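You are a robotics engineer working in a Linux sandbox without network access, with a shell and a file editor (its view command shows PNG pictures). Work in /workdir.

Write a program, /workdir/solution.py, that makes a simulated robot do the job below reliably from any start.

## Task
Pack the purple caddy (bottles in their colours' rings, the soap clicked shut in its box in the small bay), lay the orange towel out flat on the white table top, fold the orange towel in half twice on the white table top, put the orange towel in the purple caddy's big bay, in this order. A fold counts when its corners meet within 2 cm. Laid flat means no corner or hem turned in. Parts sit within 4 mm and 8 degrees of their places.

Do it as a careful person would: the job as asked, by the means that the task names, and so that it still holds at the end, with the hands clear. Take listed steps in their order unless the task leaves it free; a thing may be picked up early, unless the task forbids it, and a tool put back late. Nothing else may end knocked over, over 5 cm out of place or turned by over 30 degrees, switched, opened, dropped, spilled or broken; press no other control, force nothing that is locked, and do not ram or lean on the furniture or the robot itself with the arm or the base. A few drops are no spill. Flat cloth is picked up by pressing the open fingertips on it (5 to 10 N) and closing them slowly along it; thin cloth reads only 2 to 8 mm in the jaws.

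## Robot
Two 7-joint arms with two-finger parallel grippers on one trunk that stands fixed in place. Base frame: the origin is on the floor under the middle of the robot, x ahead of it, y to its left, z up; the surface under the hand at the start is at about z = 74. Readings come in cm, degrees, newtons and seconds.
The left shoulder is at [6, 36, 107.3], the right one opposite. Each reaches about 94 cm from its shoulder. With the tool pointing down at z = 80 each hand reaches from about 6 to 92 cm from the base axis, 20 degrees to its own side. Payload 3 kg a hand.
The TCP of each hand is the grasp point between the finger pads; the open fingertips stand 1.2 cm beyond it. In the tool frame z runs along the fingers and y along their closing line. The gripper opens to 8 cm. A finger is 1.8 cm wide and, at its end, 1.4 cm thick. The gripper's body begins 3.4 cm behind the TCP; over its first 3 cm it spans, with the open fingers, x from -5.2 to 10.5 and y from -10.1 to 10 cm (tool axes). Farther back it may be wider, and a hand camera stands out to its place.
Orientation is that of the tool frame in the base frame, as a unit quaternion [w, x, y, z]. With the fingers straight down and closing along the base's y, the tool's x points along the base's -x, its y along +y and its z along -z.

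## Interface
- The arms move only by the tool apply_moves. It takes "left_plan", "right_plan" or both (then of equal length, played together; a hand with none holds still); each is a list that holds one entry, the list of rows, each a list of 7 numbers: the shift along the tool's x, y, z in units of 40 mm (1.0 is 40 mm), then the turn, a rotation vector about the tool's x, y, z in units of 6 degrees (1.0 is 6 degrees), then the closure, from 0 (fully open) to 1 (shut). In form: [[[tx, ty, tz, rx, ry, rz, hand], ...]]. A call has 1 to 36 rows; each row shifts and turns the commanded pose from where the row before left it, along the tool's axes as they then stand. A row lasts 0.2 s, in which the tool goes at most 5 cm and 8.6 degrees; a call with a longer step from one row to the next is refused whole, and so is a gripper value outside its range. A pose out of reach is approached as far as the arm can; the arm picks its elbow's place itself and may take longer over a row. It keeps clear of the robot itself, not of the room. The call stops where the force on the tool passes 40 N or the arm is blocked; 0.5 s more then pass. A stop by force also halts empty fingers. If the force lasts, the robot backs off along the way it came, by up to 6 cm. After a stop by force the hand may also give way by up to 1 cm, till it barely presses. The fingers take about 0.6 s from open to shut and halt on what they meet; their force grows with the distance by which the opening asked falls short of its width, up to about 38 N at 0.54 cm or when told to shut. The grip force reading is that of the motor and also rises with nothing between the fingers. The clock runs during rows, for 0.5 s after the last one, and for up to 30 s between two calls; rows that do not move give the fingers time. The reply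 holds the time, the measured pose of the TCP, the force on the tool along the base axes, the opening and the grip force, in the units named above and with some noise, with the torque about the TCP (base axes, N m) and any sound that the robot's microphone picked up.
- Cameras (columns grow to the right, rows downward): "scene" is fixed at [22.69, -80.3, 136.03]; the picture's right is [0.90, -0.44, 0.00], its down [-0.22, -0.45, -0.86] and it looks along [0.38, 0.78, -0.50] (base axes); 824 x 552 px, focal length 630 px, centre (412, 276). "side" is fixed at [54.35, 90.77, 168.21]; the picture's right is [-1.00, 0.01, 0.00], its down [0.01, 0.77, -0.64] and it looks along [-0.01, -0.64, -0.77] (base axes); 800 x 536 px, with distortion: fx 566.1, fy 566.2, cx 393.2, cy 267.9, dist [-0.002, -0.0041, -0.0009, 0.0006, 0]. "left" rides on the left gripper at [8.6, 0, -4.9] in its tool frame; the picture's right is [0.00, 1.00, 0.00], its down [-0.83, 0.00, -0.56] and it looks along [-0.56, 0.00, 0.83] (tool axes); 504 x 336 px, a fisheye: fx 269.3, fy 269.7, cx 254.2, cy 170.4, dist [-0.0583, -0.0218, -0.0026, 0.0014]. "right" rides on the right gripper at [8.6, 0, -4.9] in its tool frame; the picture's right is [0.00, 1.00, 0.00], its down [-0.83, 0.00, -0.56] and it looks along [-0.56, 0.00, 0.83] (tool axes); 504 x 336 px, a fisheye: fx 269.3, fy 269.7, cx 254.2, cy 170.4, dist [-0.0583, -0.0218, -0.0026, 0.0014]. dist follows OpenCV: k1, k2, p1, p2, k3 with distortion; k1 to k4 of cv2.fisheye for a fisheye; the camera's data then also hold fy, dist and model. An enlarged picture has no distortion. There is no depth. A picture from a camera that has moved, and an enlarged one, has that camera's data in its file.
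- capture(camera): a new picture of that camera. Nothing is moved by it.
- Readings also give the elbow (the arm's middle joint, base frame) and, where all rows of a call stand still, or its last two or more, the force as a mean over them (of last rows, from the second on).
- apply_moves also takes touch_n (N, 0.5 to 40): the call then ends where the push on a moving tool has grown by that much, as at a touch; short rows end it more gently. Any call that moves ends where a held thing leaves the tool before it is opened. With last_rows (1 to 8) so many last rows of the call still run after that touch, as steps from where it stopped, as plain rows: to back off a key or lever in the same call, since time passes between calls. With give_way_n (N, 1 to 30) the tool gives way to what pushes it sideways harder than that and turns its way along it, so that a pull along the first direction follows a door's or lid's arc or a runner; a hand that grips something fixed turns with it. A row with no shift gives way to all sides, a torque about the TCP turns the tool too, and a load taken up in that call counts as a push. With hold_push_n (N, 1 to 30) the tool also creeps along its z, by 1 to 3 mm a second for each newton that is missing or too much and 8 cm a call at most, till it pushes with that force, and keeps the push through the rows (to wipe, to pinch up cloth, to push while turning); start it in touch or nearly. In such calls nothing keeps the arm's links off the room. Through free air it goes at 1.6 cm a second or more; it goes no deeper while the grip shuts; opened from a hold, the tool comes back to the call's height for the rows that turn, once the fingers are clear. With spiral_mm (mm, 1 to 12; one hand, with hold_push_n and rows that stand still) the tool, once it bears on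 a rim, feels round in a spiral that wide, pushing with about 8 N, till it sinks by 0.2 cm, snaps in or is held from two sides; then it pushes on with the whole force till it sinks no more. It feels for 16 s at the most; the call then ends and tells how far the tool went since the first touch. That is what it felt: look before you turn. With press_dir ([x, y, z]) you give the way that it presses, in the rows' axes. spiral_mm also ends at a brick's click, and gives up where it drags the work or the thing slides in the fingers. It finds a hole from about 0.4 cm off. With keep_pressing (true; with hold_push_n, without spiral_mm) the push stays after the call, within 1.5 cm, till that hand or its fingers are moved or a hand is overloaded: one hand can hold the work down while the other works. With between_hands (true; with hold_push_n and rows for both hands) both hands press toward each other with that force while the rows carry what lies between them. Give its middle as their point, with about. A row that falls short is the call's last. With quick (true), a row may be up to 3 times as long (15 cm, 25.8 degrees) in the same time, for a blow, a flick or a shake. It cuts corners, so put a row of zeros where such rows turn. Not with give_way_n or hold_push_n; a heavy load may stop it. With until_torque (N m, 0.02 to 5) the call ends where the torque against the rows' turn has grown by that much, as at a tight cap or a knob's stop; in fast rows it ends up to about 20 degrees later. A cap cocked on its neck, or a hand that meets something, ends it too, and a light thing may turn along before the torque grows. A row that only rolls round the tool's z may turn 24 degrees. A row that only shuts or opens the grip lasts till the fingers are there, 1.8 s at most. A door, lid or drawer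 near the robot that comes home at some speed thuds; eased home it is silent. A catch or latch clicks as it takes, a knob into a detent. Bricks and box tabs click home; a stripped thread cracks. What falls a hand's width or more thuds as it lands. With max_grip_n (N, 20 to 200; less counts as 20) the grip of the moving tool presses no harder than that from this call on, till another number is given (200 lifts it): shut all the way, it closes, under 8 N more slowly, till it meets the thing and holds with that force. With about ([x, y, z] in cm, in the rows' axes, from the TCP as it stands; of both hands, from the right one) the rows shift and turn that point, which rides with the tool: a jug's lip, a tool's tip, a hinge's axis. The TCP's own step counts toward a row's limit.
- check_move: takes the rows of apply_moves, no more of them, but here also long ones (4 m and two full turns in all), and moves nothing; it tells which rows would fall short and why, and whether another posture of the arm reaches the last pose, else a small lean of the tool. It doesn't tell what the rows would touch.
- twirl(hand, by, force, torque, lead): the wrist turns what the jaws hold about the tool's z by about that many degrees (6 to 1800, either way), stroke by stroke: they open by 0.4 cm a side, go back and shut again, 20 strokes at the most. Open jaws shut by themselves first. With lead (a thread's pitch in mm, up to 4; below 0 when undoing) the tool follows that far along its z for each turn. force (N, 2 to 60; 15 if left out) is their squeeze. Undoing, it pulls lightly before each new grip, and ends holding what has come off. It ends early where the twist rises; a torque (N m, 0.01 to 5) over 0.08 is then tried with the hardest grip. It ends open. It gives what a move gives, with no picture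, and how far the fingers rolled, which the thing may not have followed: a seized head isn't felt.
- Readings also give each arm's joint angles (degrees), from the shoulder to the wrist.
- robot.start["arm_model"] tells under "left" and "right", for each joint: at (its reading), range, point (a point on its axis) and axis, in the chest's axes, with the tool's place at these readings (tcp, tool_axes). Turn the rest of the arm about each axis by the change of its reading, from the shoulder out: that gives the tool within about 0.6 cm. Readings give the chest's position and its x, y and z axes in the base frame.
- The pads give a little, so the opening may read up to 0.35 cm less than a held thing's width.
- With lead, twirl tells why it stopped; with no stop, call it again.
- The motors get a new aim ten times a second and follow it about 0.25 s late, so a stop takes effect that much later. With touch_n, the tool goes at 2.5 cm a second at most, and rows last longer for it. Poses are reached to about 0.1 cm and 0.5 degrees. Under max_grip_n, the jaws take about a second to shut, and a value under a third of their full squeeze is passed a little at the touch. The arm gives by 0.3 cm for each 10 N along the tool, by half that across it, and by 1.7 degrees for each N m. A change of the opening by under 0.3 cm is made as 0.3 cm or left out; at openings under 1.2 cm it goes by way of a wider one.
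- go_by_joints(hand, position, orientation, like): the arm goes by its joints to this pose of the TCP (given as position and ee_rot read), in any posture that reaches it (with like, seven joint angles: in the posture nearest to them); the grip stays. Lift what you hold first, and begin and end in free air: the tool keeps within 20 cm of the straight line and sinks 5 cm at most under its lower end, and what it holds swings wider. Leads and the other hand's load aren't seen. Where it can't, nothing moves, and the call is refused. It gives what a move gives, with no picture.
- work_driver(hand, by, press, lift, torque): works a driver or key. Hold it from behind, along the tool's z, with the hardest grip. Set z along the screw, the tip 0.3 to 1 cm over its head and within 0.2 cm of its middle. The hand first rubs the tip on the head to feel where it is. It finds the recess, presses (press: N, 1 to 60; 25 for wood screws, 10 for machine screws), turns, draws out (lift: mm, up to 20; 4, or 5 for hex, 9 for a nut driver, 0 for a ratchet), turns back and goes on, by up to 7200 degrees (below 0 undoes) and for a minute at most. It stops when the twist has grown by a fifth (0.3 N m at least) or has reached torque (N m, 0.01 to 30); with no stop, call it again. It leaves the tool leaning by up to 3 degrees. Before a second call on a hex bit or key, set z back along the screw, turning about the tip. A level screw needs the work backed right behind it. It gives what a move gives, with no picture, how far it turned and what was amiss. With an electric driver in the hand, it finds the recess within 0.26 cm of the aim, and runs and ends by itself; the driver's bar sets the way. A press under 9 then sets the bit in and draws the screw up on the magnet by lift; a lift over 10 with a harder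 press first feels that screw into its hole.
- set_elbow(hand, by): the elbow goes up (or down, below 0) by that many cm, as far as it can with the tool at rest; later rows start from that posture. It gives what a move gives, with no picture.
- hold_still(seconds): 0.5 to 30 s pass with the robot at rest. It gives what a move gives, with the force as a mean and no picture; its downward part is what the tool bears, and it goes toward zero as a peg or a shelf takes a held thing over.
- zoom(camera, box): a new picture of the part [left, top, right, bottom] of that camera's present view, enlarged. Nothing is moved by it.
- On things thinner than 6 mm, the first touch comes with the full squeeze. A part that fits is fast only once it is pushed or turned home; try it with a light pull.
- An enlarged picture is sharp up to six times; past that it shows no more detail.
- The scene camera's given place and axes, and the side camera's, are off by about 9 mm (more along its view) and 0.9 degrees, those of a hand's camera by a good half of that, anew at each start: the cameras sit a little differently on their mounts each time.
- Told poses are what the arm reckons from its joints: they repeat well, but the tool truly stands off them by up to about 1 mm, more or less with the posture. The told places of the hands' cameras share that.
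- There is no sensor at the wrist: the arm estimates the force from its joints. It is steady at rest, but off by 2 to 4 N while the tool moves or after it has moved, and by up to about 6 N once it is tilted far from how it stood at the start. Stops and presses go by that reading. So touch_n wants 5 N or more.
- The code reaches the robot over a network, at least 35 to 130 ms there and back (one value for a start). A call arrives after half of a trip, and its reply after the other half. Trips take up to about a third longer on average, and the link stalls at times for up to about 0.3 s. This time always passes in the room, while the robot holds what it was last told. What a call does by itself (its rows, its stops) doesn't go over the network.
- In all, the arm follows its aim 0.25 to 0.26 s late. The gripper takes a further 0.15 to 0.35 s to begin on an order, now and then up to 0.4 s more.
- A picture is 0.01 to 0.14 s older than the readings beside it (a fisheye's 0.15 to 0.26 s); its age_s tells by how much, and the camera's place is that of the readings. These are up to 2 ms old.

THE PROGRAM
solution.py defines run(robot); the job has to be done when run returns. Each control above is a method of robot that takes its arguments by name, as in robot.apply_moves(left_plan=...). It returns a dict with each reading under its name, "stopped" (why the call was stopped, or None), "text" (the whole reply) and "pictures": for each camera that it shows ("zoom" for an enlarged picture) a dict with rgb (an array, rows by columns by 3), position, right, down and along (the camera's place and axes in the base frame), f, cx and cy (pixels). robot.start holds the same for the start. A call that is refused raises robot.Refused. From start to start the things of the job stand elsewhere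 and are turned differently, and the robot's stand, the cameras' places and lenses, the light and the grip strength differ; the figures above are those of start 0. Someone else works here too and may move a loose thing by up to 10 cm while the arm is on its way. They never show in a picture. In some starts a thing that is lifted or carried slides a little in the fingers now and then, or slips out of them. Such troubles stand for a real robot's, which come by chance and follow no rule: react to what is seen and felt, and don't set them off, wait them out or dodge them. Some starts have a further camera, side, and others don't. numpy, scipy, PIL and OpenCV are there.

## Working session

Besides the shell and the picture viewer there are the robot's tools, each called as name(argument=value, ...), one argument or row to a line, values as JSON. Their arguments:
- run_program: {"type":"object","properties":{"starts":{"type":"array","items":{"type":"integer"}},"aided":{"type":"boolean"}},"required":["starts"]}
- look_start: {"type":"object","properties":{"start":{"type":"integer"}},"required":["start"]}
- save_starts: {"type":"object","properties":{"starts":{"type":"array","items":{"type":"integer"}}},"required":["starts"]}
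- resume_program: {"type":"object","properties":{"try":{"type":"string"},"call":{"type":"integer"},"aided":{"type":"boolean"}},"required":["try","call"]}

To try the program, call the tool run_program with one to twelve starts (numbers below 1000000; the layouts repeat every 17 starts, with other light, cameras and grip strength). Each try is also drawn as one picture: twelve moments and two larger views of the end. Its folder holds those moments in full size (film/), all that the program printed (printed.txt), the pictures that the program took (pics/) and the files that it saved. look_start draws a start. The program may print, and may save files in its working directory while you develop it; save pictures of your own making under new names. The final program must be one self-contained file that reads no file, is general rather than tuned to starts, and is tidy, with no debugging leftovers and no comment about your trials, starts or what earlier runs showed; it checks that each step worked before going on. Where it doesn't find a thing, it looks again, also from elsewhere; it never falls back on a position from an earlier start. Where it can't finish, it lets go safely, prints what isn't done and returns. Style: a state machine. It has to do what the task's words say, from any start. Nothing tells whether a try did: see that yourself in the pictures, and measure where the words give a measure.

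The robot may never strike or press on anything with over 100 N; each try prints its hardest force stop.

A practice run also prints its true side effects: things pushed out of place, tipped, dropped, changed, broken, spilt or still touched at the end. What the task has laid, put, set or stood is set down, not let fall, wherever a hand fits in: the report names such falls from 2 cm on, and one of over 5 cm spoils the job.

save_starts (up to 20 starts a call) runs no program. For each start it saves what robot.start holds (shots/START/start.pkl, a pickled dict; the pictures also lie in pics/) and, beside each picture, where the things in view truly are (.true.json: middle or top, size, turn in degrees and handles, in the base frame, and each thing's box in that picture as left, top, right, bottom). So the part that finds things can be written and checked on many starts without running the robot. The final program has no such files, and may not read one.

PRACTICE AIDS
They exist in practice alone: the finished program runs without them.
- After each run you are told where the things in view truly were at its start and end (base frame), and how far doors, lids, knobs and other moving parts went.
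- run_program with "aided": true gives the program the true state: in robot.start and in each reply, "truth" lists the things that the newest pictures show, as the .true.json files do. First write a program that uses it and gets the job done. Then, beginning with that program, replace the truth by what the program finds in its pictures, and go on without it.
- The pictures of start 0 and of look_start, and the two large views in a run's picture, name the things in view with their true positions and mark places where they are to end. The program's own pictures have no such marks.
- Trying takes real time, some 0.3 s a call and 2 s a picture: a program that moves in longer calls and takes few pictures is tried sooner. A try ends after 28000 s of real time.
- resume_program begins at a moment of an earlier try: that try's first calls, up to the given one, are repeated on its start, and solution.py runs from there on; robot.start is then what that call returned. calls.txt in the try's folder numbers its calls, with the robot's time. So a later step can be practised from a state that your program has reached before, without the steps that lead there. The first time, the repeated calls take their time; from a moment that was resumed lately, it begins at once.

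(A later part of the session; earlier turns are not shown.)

```bash
cd /workdir; ls; wc -l solution.py dev/*.py; cat build.sh clean.sh
```

```text
__pycache__
bay.py
build.sh
clean.sh
cy.sh
cyc.py
dev
dev_v1
dev_v2
dev_v3
dev_v4
dev_v5
dev_v6
dev_v7
dev_v8
dev_v9
endsp.py
f2.py
fails.sh
fq.py
lib.py
mont.py
pics
runs
shots
solution.py
sp.sh
st.py
start0
stw.py
summ.py
sw.sh
tips.py
tl.sh
tm.py
tz.py
variants.json
  2620 solution.py
    53 dev/base0.py
   163 dev/cloth.py
   293 dev/core.py
    51 dev/dbg.py
   176 dev/hands.py
   221 dev/job.py
   185 dev/packing.py
   146 dev/plan.py
   186 dev/survey.py
   281 dev/things.py
   627 dev/towel.py
   148 dev/view.py
   111 dev/view_old.py
   137 dev/world.py
    39 dev/x_bay.py
    21 dev/x_brush.py
     6 dev/x_cap.py
    68 dev/x_close.py
   100 dev/x_cloth.py
    37 dev/x_cycle.py
    25 dev/x_fold.py
    48 dev/x_fold2.py
    31 dev/x_fold_hem.py
    25 dev/x_fold_mid.py
    45 dev/x_iron.py
    30 dev/x_lay.py
    78 dev/x_level.py
    60 dev/x_pack.py
     8 dev/x_quick.py
    46 dev/x_run.py
    29 dev/x_run2.py
    11 dev/x_run3.py
    28 dev/x_run4.py
    11 dev/x_run5.py
    62 dev/x_scoop.py
    28 dev/x_setup.py
    21 dev/x_slide.py
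    25 dev/x_soap.py
    11 dev/x_soap2.py
    12 dev/x_soap3.py
    41 dev/x_stow.py
    24 dev/x_stow2.py
    51 dev/x_stub.py
  6419 total
#!/bin/bash
# usage: build.sh part...   (development build with logging)
cd /workdir; f=""; for p in "$@"; do f="$f dev/$p.py"; done
cat $f > solution.py && python3 -m py_compile solution.py && wc -l solution.py
#!/bin/bash
cd /workdir; f=""; for p in core view things plan world hands survey packing cloth towel job; do f="$f dev/$p.py"; done
cat $f | grep -v '# DBG$' > ${1:-solution.py} && python3 -m py_compile ${1:-solution.py} && wc -l ${1:-solution.py}
```

```bash
cd /workdir; for p in core view things plan world hands survey packing cloth towel job; do diff -u dev_v9/$p.py dev/$p.py | grep -v '^ ' ; done | head -330
```

```text
--- dev_v9/core.py	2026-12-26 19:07:18.387113405 +0000
+++ dev/core.py	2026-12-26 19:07:18.419398227 +0000
@@ -115,7 +115,8 @@
-    return min(70.5 - span, (span - 14.0) / 3.0, (68.0 - across_trunk) / 2.0, (160.0 - abs(wrist_roll(hand, pose)[0])) / 3.0)
+    roll, _ = wrist_roll(hand, pose)
+    return min(70.5 - span, (span - 14.0) / 3.0, (68.0 - across_trunk) / 2.0, (160.0 - abs(roll)) / 3.0)
@@ -131,7 +132,7 @@
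-        self.hand, self.rest, self.limits = hand, np.array(model["at"]), np.array(model["range"])
+        self.hand, self.rest = hand, np.array(model["at"])
@@ -185,9 +186,6 @@
-    def force(self, hand):
-        return np.array(self.state[hand + "_force"])
-
--- dev_v9/things.py	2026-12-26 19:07:18.381967659 +0000
+++ dev/things.py	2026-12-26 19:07:18.423245213 +0000
@@ -124,6 +124,11 @@
+def nearest_outlines(views, thing, reach, hiders):
+    """The likeliest outline of the thing in each view that shows one."""
+    return [outline for view in views for outline in outlines(view, thing, reach, hiders)[:1]]
+
+
@@ -162,7 +167,7 @@
-        seen = [outline for view in views for outline in outlines(view, thing, reach, hiders)[:1]]
+        seen = nearest_outlines(views, thing, reach, hiders)
@@ -254,7 +259,8 @@
-                    if misfit < 0.2 and outline.whole > 0.3 and (thing.p[:2] > low).all() and (thing.p[:2] < high).all():
+                    between = (thing.p[:2] > low).all() and (thing.p[:2] < high).all()
+                    if misfit < 0.2 and outline.whole > 0.3 and between:
--- dev_v9/plan.py	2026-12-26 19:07:18.382404671 +0000
+++ dev/plan.py	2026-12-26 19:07:18.421638050 +0000
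@@ -101,10 +101,10 @@
-    poses = []
+    headings, radii, poses = [heading(v) for v in spokes], [norm(v) for v in spokes], []
-        spoke = direction(np.interp(s, [0, 1], [heading(v) for v in spokes])) * np.interp(s, [0, 1], [norm(v) for v in spokes])
+        spoke = direction(np.interp(s, [0, 1], headings)) * np.interp(s, [0, 1], radii)
--- dev_v9/world.py	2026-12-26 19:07:18.382878706 +0000
+++ dev/world.py	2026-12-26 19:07:18.423458709 +0000
@@ -3,7 +3,7 @@
-TIGHT_FOLD = 29.0             # this near its shoulder an upright hand swings the elbow round, which shakes the soap aside
+CRAMPED = 29.0                # so near its shoulder an upright hand swings the elbow round, which shakes the soap
@@ -61,19 +61,21 @@
-        radius, across = np.linalg.norm(spokes, axis=2), -SIDE[hand] * np.degrees(np.arctan2(spokes[..., 1], spokes[..., 0]))
+        radius = np.linalg.norm(spokes, axis=2)
+        across = -SIDE[hand] * np.degrees(np.arctan2(spokes[..., 1], spokes[..., 0]))
-        return cheapest_way(places, 0.8 * (ground - TABLE_Z) + 0.3 * (8.0 - inside).clip(0.0) + 3.0 * strain, start, end)
+        tolls = 0.8 * (ground - TABLE_Z) + 0.3 * (8.0 - inside).clip(0.0) + 3.0 * strain
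+        return cheapest_way(places, tolls, start, end)
-        """The next step toward the goal: all the way, or to a stop from where a hand can go on. None if there is none."""
+        """The next step toward the goal: all the way, or to a stop from where a hand can go on, or None."""
-            if thing.name != BOX.name or norm((goal.p - SHOULDER[direct.hand])[:2]) > TIGHT_FOLD:
+            if thing.name != BOX.name or norm((goal.p - SHOULDER[direct.hand])[:2]) > CRAMPED:
@@ -129,7 +131,7 @@
-        seen = [outline for view in views for outline in outlines(view, goal, 2.0, self.lookalikes(goal))[:1]]
+        seen = nearest_outlines(views, goal, 2.0, self.lookalikes(goal))
--- dev_v9/hands.py	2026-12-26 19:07:18.382446053 +0000
+++ dev/hands.py	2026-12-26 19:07:18.422583076 +0000
@@ -64,7 +64,8 @@
-            in_place = norm(found.centre - thing.centre) < 1.0 and (thing.round or abs(wrap(found.yaw - thing.yaw, 180.0)) < 10.0)
+            unturned = thing.round or abs(wrap(found.yaw - thing.yaw, 180.0)) < 10.0
+            in_place = unturned and norm(found.centre - thing.centre) < 1.0
@@ -99,11 +100,12 @@
-        poses = [start] + [a.toward(b, s) for a, b in zip(poses, poses[1:])
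-                           for s in np.linspace(0.0, 1.0, 2 + int(norm(b.p[:2] - a.p[:2]) / 3.0 + norm(b.lean - a.lean) / 8.0))[1:]]
+        legs = [(a, b, norm(b.p[:2] - a.p[:2]) / 3.0 + norm(b.lean - a.lean) / 8.0) for a, b in zip(poses, poses[1:])]
+        poses = [start] + [a.toward(b, s) for a, b, steps in legs for s in np.linspace(0.0, 1.0, 2 + int(steps))[1:]]
-        height = margin + max(pose.p[2] + (obstacles.ground(cloud, 1.5) - cloud[:, 2]).max() for pose, cloud in zip(poses, clouds))
+        height = margin + max(pose.p[2] + (obstacles.ground(cloud, 1.5) - cloud[:, 2]).max()
+                              for pose, cloud in zip(poses, clouds))
@@ -154,9 +156,10 @@
-            return room - 0.5 * self.parked(hand) - 0.001 * abs(wrap(pose.yaw - self.rig.aim[hand].yaw))
+            detour = 0.5 * self.parked(hand) + 0.001 * abs(wrap(pose.yaw - self.rig.aim[hand].yaw))
+            return room - detour - 0.1 * norm(pose.lean)
-                          for spin in np.arange(0.0, 360.0, 45.0)), key=lambda option: ease(option) - 0.1 * norm(option[1].lean))
+                          for spin in np.arange(0.0, 360.0, 45.0)), key=ease)
--- dev_v9/survey.py	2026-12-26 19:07:18.382472464 +0000
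+++ dev/survey.py	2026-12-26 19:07:18.422952440 +0000
@@ -54,7 +54,8 @@
-            self.world.towel = [np.array([at(xy, TABLE_Z + z) for xy in ring]) for ring, z in ((border, 4.5), (core, 9.5))]
+            self.world.towel = [np.array([at(xy, TABLE_Z + height) for xy in ring])
+                                for ring, height in ((border, 4.5), (core, 9.5))]
@@ -72,8 +73,7 @@
-        sightings = {thing: [outline for view in views for outline in outlines(view, thing, 3.0, world.lookalikes(thing))[:1]]
-                     for thing in things}
+        sightings = {thing: nearest_outlines(views, thing, 3.0, world.lookalikes(thing)) for thing in things}
@@ -91,7 +91,8 @@
-        world.high[1] = max(table_round([rig.look("left")] + views["right"], world.caddy)[1][1], world.caddy.p[1] + 56.0)
+        _, far_left = table_round([rig.look("left")] + views["right"], world.caddy)
+        world.high[1] = max(far_left[1], world.caddy.p[1] + 56.0)
@@ -128,8 +129,7 @@
-        hiders = self.world.lookalikes(thing)
-        seen = [outline for view in views for outline in outlines(view, thing, reach, hiders)[:1]]
+        seen = nearest_outlines(views, thing, reach, self.world.lookalikes(thing))
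@@ -142,7 +142,8 @@
-            patches += [(part.sum(), chart.xy[part].mean(axis=0)) for part in chart.parts(chart.mask(thing.colour), 3.0, 6.0)[:3]]
+            parts = chart.parts(chart.mask(thing.colour), 3.0, 6.0)[:3]
+            patches += [(part.sum(), chart.xy[part].mean(axis=0)) for part in parts]
@@ -172,11 +173,11 @@
-        strays = []
+        strays, slack = [], 0.08 * min(self.vain_reviews, 2)
-            found = world.goal(thing) if in_place else self.refit(thing.on_table(), views, 6.0, 0.08 * min(self.vain_reviews, 2))
+            found = world.goal(thing) if in_place else self.refit(thing.on_table(), views, 6.0, slack)
--- dev_v9/packing.py	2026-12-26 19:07:18.382494218 +0000
+++ dev/packing.py	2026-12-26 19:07:18.423755920 +0000
@@ -5,9 +5,9 @@
-LID_STAGES = ((0.3, 0.3, 1.3, 1.0), (0.3, 0.3, 0.0, 1.0), (0.3, 0.3, 0.0, 1.0), (0.05, 0.05, 0.0, 0.95), (0.0, 0.0, 0.05, 0.6),
-              (-0.4, 0.0, 0.05, 0.55), (-0.4, -0.4, 0.05, 0.55), (-0.6, -0.4, 0.05, 0.45), (-0.6, -0.7, 0.05, 0.4),
-              (-0.8, -0.7, 0.05, 0.3), (-0.8, -0.95, 0.05, 0.2), (-0.9, -1.05, 0.1, 0.0))
+LID_STAGES = ((0.3, 0.3, 1.3, 1.0), (0.3, 0.3, 0.0, 1.0), (0.3, 0.3, 0.0, 1.0), (0.05, 0.05, 0.0, 0.95),
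+              (0.0, 0.0, 0.05, 0.6), (-0.4, 0.0, 0.05, 0.55), (-0.4, -0.4, 0.05, 0.55), (-0.6, -0.4, 0.05, 0.45),
+              (-0.6, -0.7, 0.05, 0.4), (-0.8, -0.7, 0.05, 0.3), (-0.8, -0.95, 0.05, 0.2), (-0.9, -1.05, 0.1, 0.0))
@@ -39,7 +39,7 @@
-        """Poses beside this one from which the load's place shows; first those within reach, over the table and over low ground."""
+        """Poses beside this one from which the load's place shows, those within reach and over low ground first."""
@@ -131,11 +131,12 @@
-        stopped = rig.move({hand: path[1:]}, 0.17, touch_n=16.0) or not rig.move({hand: rig.aim[hand].raised(-0.9)}, 0.2, touch_n=6.0)
+        jammed = rig.move({hand: path[1:]}, 0.17, touch_n=16.0)
+        bears = not jammed and rig.move({hand: rig.aim[hand].raised(-0.9)}, 0.2, touch_n=6.0)
-        seated = not stopped and abs(high) < 0.22
+        seated = bears and abs(high) < 0.22
--- dev_v9/cloth.py	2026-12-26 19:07:18.382424793 +0000
+++ dev/cloth.py	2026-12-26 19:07:18.425769220 +0000
@@ -8,6 +8,21 @@
+@dataclass(frozen=True)
+class Shape:
+    """A rectangle for the towel to fill: width and length, how much short or over these may be, how blunt a corner."""
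+    size: tuple
+    short: tuple
+    over: tuple
+    blunt: float
+
+
+OPEN = Shape((TOWEL_WIDTH, TOWEL_LENGTH), (8.0, 8.0), (3.0, 3.0), 3.0)
+FLAT = Shape((TOWEL_WIDTH, TOWEL_LENGTH), (1.2, 1.2), (2.0, 2.0), 1.3)
+FOLDED_ONCE = Shape((TOWEL_WIDTH / 2, TOWEL_LENGTH), (1.5, 2.0), (0.4, 1.8), 2.5)
+FOLDED_TWICE = Shape((TOWEL_WIDTH / 2, TOWEL_LENGTH / 2), (1.5, 3.5), (1.8, 1.6), 2.5)
+
+
@@ -77,14 +92,15 @@
-        dx, dy = (change[inner] for change in np.gradient(cv2.GaussianBlur(self.orange.astype(np.float32), (0, 0), 2.0)))
+        stripes = cv2.GaussianBlur(self.orange.astype(np.float32), (0, 0), 2.0)
+        dx, dy = (change[inner] for change in np.gradient(stripes))
-        disc = chart.disc(4.0).astype(np.float32)
-        fills = cv2.filter2D((self.mask | ~chart.seen).astype(np.float32), -1, disc / disc.sum())[chart.cells(self.border)]
+        disc, covered = chart.disc(4.0).astype(np.float32), (self.mask | ~chart.seen).astype(np.float32)
+        fills = cv2.filter2D(covered, -1, disc / disc.sum())[chart.cells(self.border)]
@@ -140,10 +156,8 @@
-    def lies_as(self, width, length, short, over, blunt):
-        """Whether the towel fills a rectangle of this size: its sides no more than so much short or over,
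-        and no corner more than so much blunt."""
+    def lies_as(self, shape):
-        excess = sheet.sides - [width, length, width, length]
-        return (self.whole and (excess > -np.array(short * 2)).all() and (excess < over * 2).all()
-                and max(self.gap(corner) for corner in sheet.corners) < blunt)
+        excess = sheet.sides.reshape(2, 2) - shape.size
+        return (self.whole and (-excess < shape.short).all() and (excess < shape.over).all()
+                and max(self.gap(corner) for corner in sheet.corners) < shape.blunt)
--- dev_v9/towel.py	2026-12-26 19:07:18.386305721 +0000
+++ dev/towel.py	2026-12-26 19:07:18.424935934 +0000
@@ -34,7 +34,8 @@
-        return Pose(np.array([32.0, SIDE[hand] * max(SIDE[hand] * self.site[1] + 34.0, 42.0), 108.0]), -45.0 * SIDE[hand])
+        side = SIDE[hand]
+        return Pose(np.array([32.0, side * max(side * self.site[1] + 34.0, 42.0), 108.0]), -45.0 * side)
@@ -53,7 +54,8 @@
-        for goals in ({hand: self.lookout(hand) for hand in HANDS}, {"right": self.lookout("right", self.world.caddy.p)}):
+        over_site = {hand: self.lookout(hand) for hand in HANDS}
+        for goals in (over_site, {"right": self.lookout("right", self.world.caddy.p)}):
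@@ -99,13 +101,14 @@
-        outer one starts at `end`, on the table, and pushes them against it. If the jaws then read less than they should,
-        a layer is missing: the end is put back, and the next try begins further in."""
+        outer one starts at `end`, on the table, and pushes them against it. If the jaws then read less than they
+        should, a layer is missing: the end is put back, and the next attempt begins further in."""
-            (cos, sin), heel = direction(lean), at(end + (FULL_OPENING - opening - FINGER) * inward, TABLE_Z - SCOOP_SINK)
+            cos, sin = direction(lean)
+            heel = at(end + (FULL_OPENING - opening - FINGER) * inward, TABLE_Z - SCOOP_SINK)
@@ -157,7 +160,7 @@
-        """Lets the towel hang from the one hand that holds it and draws it across the site; returns where from and which way."""
+        """Lets the towel hang from one hand and draws it across the site; returns where from and which way."""
@@ -224,7 +227,8 @@
-        poses = (self.fingers.pose_at(hand, tip.p + PINCH_DEPTH * tip.inward, heading(tip.inward) + spin) for spin in turns)
+        place = tip.p + PINCH_DEPTH * tip.inward
+        poses = (self.fingers.pose_at(hand, place, heading(tip.inward) + spin) for spin in turns)
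@@ -245,19 +249,20 @@
-        """The ends of a long hem that lies straight and open, for the left and the right hand; None if there is none."""
+        """The ends of a long hem that lies straight and open, for the left and the right hand, or None."""
-            if 39.0 < length < 48.0 and square and bow < 4.0 and self.pose_for("left", left) and self.pose_for("right", right):
+            straight = 39.0 < length < 48.0 and square and bow < 4.0
+            if straight and self.pose_for("left", left) and self.pose_for("right", right):
-        """Takes a long hem if the towel lies nearly open, or else the tip that is most like a corner, or else its middle."""
+        """Takes a long hem if the towel lies nearly open, or else the tip most like a corner, or else its middle."""
@@ -336,7 +341,8 @@
-        lifted = {hand: rig.aim[hand].raised(8.0).moved(1.5 * unit(rig.aim[OTHER[hand]].p - rig.aim[hand].p)) for hand in HANDS}
+        lifted = {hand: rig.aim[hand].raised(8.0).moved(1.5 * unit(rig.aim[OTHER[hand]].p - rig.aim[hand].p))
+                  for hand in HANDS}
@@ -346,7 +352,7 @@
-        """Draws the hanging towel on to the site, away from the robot or toward it, on a slope that keeps its corners out."""
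+        """Draws the hanging towel on to the site, outward or inward, on a slope that keeps its corners out."""
@@ -366,7 +372,7 @@
-        its long hem in that grip has to be on top, which its stripes tell; the other hand goes to that flap's corner."""
+        its long hem in that grip has to be on top, which its stripes tell; the other hand goes to its corner."""
@@ -375,7 +381,8 @@
-        tips = [tip for tip in tips if way * (kept - tip.p)[0] > 10.0 and 31.0 < norm(tip.p - kept) < 46.0 and tip.fill < 0.37]
+        tips = [tip for tip in tips
+                if way * (kept - tip.p)[0] > 10.0 and 31.0 < norm(tip.p - kept) < 46.0 and tip.fill < 0.37]
@@ -422,15 +429,17 @@
-STAGGER, STEP = 0.5, 0.9                       # the first fold is made so much to the right, which leaves this step at the left:
-TOP_SHORT = 0.7                                # the second pushes the inner layer out, and its top is to end so much before that
-TOP_PLAY, TOP_LIMITS = (-0.4, 1.5), (-1.0, 2.0)          # or within these bounds; it is never left beyond the limits
+STAGGER = 0.5                                  # the first fold leans to the right, as the second pushes its layer out
+STEP = 0.9                                     # that leaves this step between the layers at the left end
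+TOP_SHORT = 0.7                                # after the second fold the top layer is to end so much before the others
+TOP_PLAY = (-0.4, 1.5)                         # outside of these bounds the towel is folded anew
+TOP_LIMITS = (-1.0, 2.0)                       # and outside of these even if it has been refolded often
-TURNING_OVER = ((17.0, 13.0), (9.0, 9.0), (3.0, 3.0), (0.0, 0.0))          # the way left and the height, in the second fold
+TURNING_OVER = ((17.0, 13.0), (9.0, 9.0), (3.0, 3.0), (0.0, 0.0))         # way left and height in the second fold
-STOWING = ((19.3, 19.5), (17.3, 18.0), (2.8, 2.5), (0.0, 0.0))          # the way left and the height, in the bay
+STOWING = ((19.3, 19.5), (17.3, 18.0), (2.8, 2.5), (0.0, 0.0))            # way left and height in the bay
@@ -453,8 +462,9 @@
-        """The near corner of a folded end's top layer, which lies at height z, as the hand sees it from over its stripe."""
-        self.fingers.travel({hand: leaned_out(hand, at(guess - 11.0 * outward + 4.0 * ahead, HOVER_Z + 1.0), heading(ahead))})
+        """The near corner of a folded end's top layer, which lies at height z, as seen from over its stripe."""
+        over_stripe = at(guess - 11.0 * outward + 4.0 * ahead, HOVER_Z + 1.0)
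+        self.fingers.travel({hand: leaned_out(hand, over_stripe, heading(ahead))})
@@ -468,8 +478,8 @@
-        rig.go({hand: [leaned_out(hand, rig.aim[hand].p + at(far * way, rise), rig.aim[hand].yaw, 1.0) for far, rise in UNROLLING]
-                for hand in hands}, 0.4)
+        rig.go({hand: [leaned_out(hand, rig.aim[hand].p + at(far * way, rise), rig.aim[hand].yaw, 1.0)
+                       for far, rise in UNROLLING] for hand in hands}, 0.4)
@@ -486,12 +496,13 @@
-            ends = {hand: at(meets[hand] - FLAPS[0] * way - SIDE_GRIP * sides[hand] - STAGGER * sheet.left, TOUCH_Z + 1.2)
-                    for hand in HANDS}
-            return [{hand: start.moved((ends[hand] - start.p) * (1.0 - np.cos(np.pi * s)) / 2 + UP * 6.0 * np.sin(np.pi * s))
-                     for hand, start in starts.items()} for s in shares]
+            offset = FLAPS[0] * way + STAGGER * sheet.left
+            ends = {hand: at(meets[hand] - offset - SIDE_GRIP * sides[hand], TOUCH_Z + 1.2) for hand in HANDS}
+            return [{hand: start.moved((ends[hand] - start.p) * (1.0 - cos) / 2 + UP * 6.0 * sin)
+                     for hand, start in starts.items()} for cos, sin in direction(180.0 * shares).T]
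-        fingers.pinch({hand: grip(hand, self.sight_corner(hand, sheet.far(hand), (-way, sides[hand]))) for hand in HANDS}, sink=0.6)
+        corners = {hand: self.sight_corner(hand, sheet.far(hand), (-way, sides[hand])) for hand in HANDS}
+        fingers.pinch({hand: grip(hand, corner) for hand, corner in corners.items()}, sink=0.6)
@@ -539,7 +550,8 @@
-        fingers.scoop(hand, top - (max(self.short, 0.0) + 0.75) * sheet.left + 4.5 * sheet.ahead, sheet.left, 1.15, FOUR_LAYERS)
+        end = top - (max(self.short, 0.0) + 0.75) * sheet.left + 4.5 * sheet.ahead
+        fingers.scoop(hand, end, sheet.left, 1.15, FOUR_LAYERS)
@@ -551,7 +563,7 @@
-        fingers.carry([{hand: pose} for pose in (rig.aim[hand].at_height(PACKET_HANG), path[0].at_height(PACKET_HANG))], 2.5)
+        fingers.carry([{hand: pose.at_height(PACKET_HANG)} for pose in (rig.aim[hand], path[0])], 2.5)
@@ -568,10 +580,11 @@
-        self.lay_lengthways("right", at(self.fingers.site + [5.5, -14.0], TABLE_Z + STOWED_GRIP[2]), np.array([0.0, -1.0]))
+        place = at(self.fingers.site + [5.5, -14.0], TABLE_Z + STOWED_GRIP[2])
+        self.lay_lengthways("right", place, np.array([0.0, -1.0]))
-        """The other hand looks under the lifted towel: a layer that has slipped out of the grip reaches down to the table."""
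+        """The other hand looks under the lifted towel: a layer that has slipped out reaches down to the table."""
@@ -604,7 +617,8 @@
-        if (abs(ends) > BIG_BAY_SIZE / 2 + 0.5).any() or (size < PACKET_SIZES[0]).any() or (size > PACKET_SIZES[1]).any():
+        folded = (size >= PACKET_SIZES[0]).all() and (size <= PACKET_SIZES[1]).all()
+        if not folded or (abs(ends) > BIG_BAY_SIZE / 2 + 0.5).any():
--- dev_v9/job.py	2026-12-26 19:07:18.383100146 +0000
+++ dev/job.py	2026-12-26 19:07:18.425325245 +0000
@@ -74,8 +74,11 @@
-        steps = ((State.PACK_BOTTLE, any(bottle.name in loose for bottle in BOTTLES)), (State.PACK_SOAP, SOAP.name in loose),
-                 (State.PUT_LID_ON, LID.name in loose), (State.CLICK_LID, not self.clicked), (State.PACK_BOX, BOX.name in loose))
+        steps = ((State.PACK_BOTTLE, any(bottle.name in loose for bottle in BOTTLES)),
+                 (State.PACK_SOAP, SOAP.name in loose),
+                 (State.PUT_LID_ON, LID.name in loose),
+                 (State.CLICK_LID, not self.clicked),
+                 (State.PACK_BOX, BOX.name in loose))
@@ -120,18 +123,17 @@
-        if on_table and self.folds == 2 and cloth.lies_as(TOWEL_WIDTH / 2, TOWEL_LENGTH / 2, [1.5, 3.5], [1.8, 1.6], 2.5):
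+        if on_table and self.folds == 2 and cloth.lies_as(FOLDED_TWICE):
-        if on_table and self.folds == 1 and cloth.lies_as(TOWEL_WIDTH / 2, TOWEL_LENGTH, [1.5, 2.0], [0.4, 1.8], 2.5):
+        if on_table and self.folds == 1 and cloth.lies_as(FOLDED_ONCE):
-        self.flat = (self.smoothings > 0 and cloth.share > 0.95
-                     and cloth.lies_as(TOWEL_WIDTH, TOWEL_LENGTH, [1.2, 1.2], [2.0, 2.0], 1.3))
+        self.flat = self.smoothings > 0 and cloth.share > 0.95 and cloth.lies_as(FLAT)
-        if cloth.share > 0.75 and cloth.lies_as(TOWEL_WIDTH, TOWEL_LENGTH, [8.0, 8.0], [3.0, 3.0], 3.0) and self.smoothings < 3:
+        if cloth.share > 0.75 and cloth.lies_as(OPEN) and self.smoothings < 3:
@@ -177,8 +179,8 @@
-        """The spreading gets a second go with any grip that is left; a towel that was being folded or carried is set down.
-        The second fold of a towel that was lifted in vain no longer counts."""
+        """The spreading gets a second go with any grip that is left; a towel that was being folded or carried is set
+        down. The second fold of a towel that was lifted in vain no longer counts."""
```

```bash
cd /workdir; grep -n "def direction" -A4 dev/core.py; sed -n 485,530p dev/towel.py; tail -8 solution.py
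```

```text
45:def direction(angle):
46-    return np.array([np.cos(np.radians(angle)), np.sin(np.radians(angle))])
47-
48-
49-def wrap(angle, period=360.0):
        towel_now(rig, 'swept')  # DBG

    def first(self, sheet):
        """Both hands bring the far hem over; halfway they look where the near one has got to."""
        rig, fingers, way = self.rig, self.fingers, -sheet.ahead
        sides = {hand: SIDE[hand] * sheet.left for hand in HANDS}

        def grip(hand, corner):
            pose = fingers.pose_at(hand, corner + HEM_GRIP * way - SIDE_GRIP * sides[hand], heading(-sides[hand]))
            if pose is None:
                raise Setback("the towel's hem is out of reach")
            return pose

        def bow(shares, meets):
            offset = FLAPS[0] * way + STAGGER * sheet.left
            ends = {hand: at(meets[hand] - offset - SIDE_GRIP * sides[hand], TOUCH_Z + 1.2) for hand in HANDS}
            return [{hand: start.moved((ends[hand] - start.p) * (1.0 - cos) / 2 + UP * 6.0 * sin)
                     for hand, start in starts.items()} for cos, sin in direction(180.0 * shares).T]
        fingers.travel({hand: grip(hand, sheet.far(hand)).at_height(HOVER_Z) for hand in HANDS})
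        corners = {hand: self.sight_corner(hand, sheet.far(hand), (-way, sides[hand])) for hand in HANDS}
        fingers.pinch({hand: grip(hand, corner) for hand, corner in corners.items()}, sink=0.6)
        fingers.check_hold(0.37)
        starts, meets = dict(rig.aim), {hand: sheet.near(hand) - PINCH_DRAG * way for hand in HANDS}
        fingers.carry(bow(np.linspace(0.1, 0.5, 5), meets), 2.0)
        meets = {hand: self.sight_corner(hand, meets[hand], (way, sides[hand])) for hand in HANDS}
        stations = bow(np.linspace(0.6, 1.0, 5), meets)
        fingers.carry(stations, 2.0)
        for hand, pose in stations[-1].items():
            rig.settle(hand, pose)
        self.unroll(HANDS, way)

    def second(self, cloth, bounds):
        """One hand brings the left end over, and then looks whether it has met the right one."""
        rig, fingers, hand, sheet = self.rig, self.fingers, "left", cloth.sheet()
        way, ahead, self.bordered = -sheet.left, sheet.ahead, cloth.bordered(sheet.left)
        fingers.travel({"right": fingers.aside("right")})
        right = self.sight_end(hand, sheet.near("right"), way, ahead, not self.bordered, CLOTH_Z + 0.7)
        left = self.sight_end(hand, sheet.near("left"), -way, ahead, self.bordered, CLOTH_Z + 0.7)
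        fingers.scoop(hand, left - (STEP + 0.45) * way + TOWEL_WIDTH / 4 * ahead, way, 0.5, TWO_LAYERS)
        goal = at(right - (FLAPS[1] + TOP_SHORT) * way + TOWEL_WIDTH / 4 * ahead, TOUCH_Z + 2.25)
        far = (goal - rig.aim[hand].p)[:2] @ way
        path = [leaned_out(hand, goal + at(-left_over * way, height), heading(ahead), 1.0)
                for left_over, height in ((far - 2.0, 1.0), (far - 10.0, 9.0)) + TURNING_OVER]
        fingers.carry([{hand: pose} for pose in path], 2.0)
        rig.settle(hand, path[-1])
        self.unroll([hand], way)
def run(robot):
    Job(robot).run()

_spread = Job.spread
def _capped(self):
    if _time.time() - _T0 > 3300: return State.GIVE_UP
    return _spread(self)
Job.spread = _capped
```

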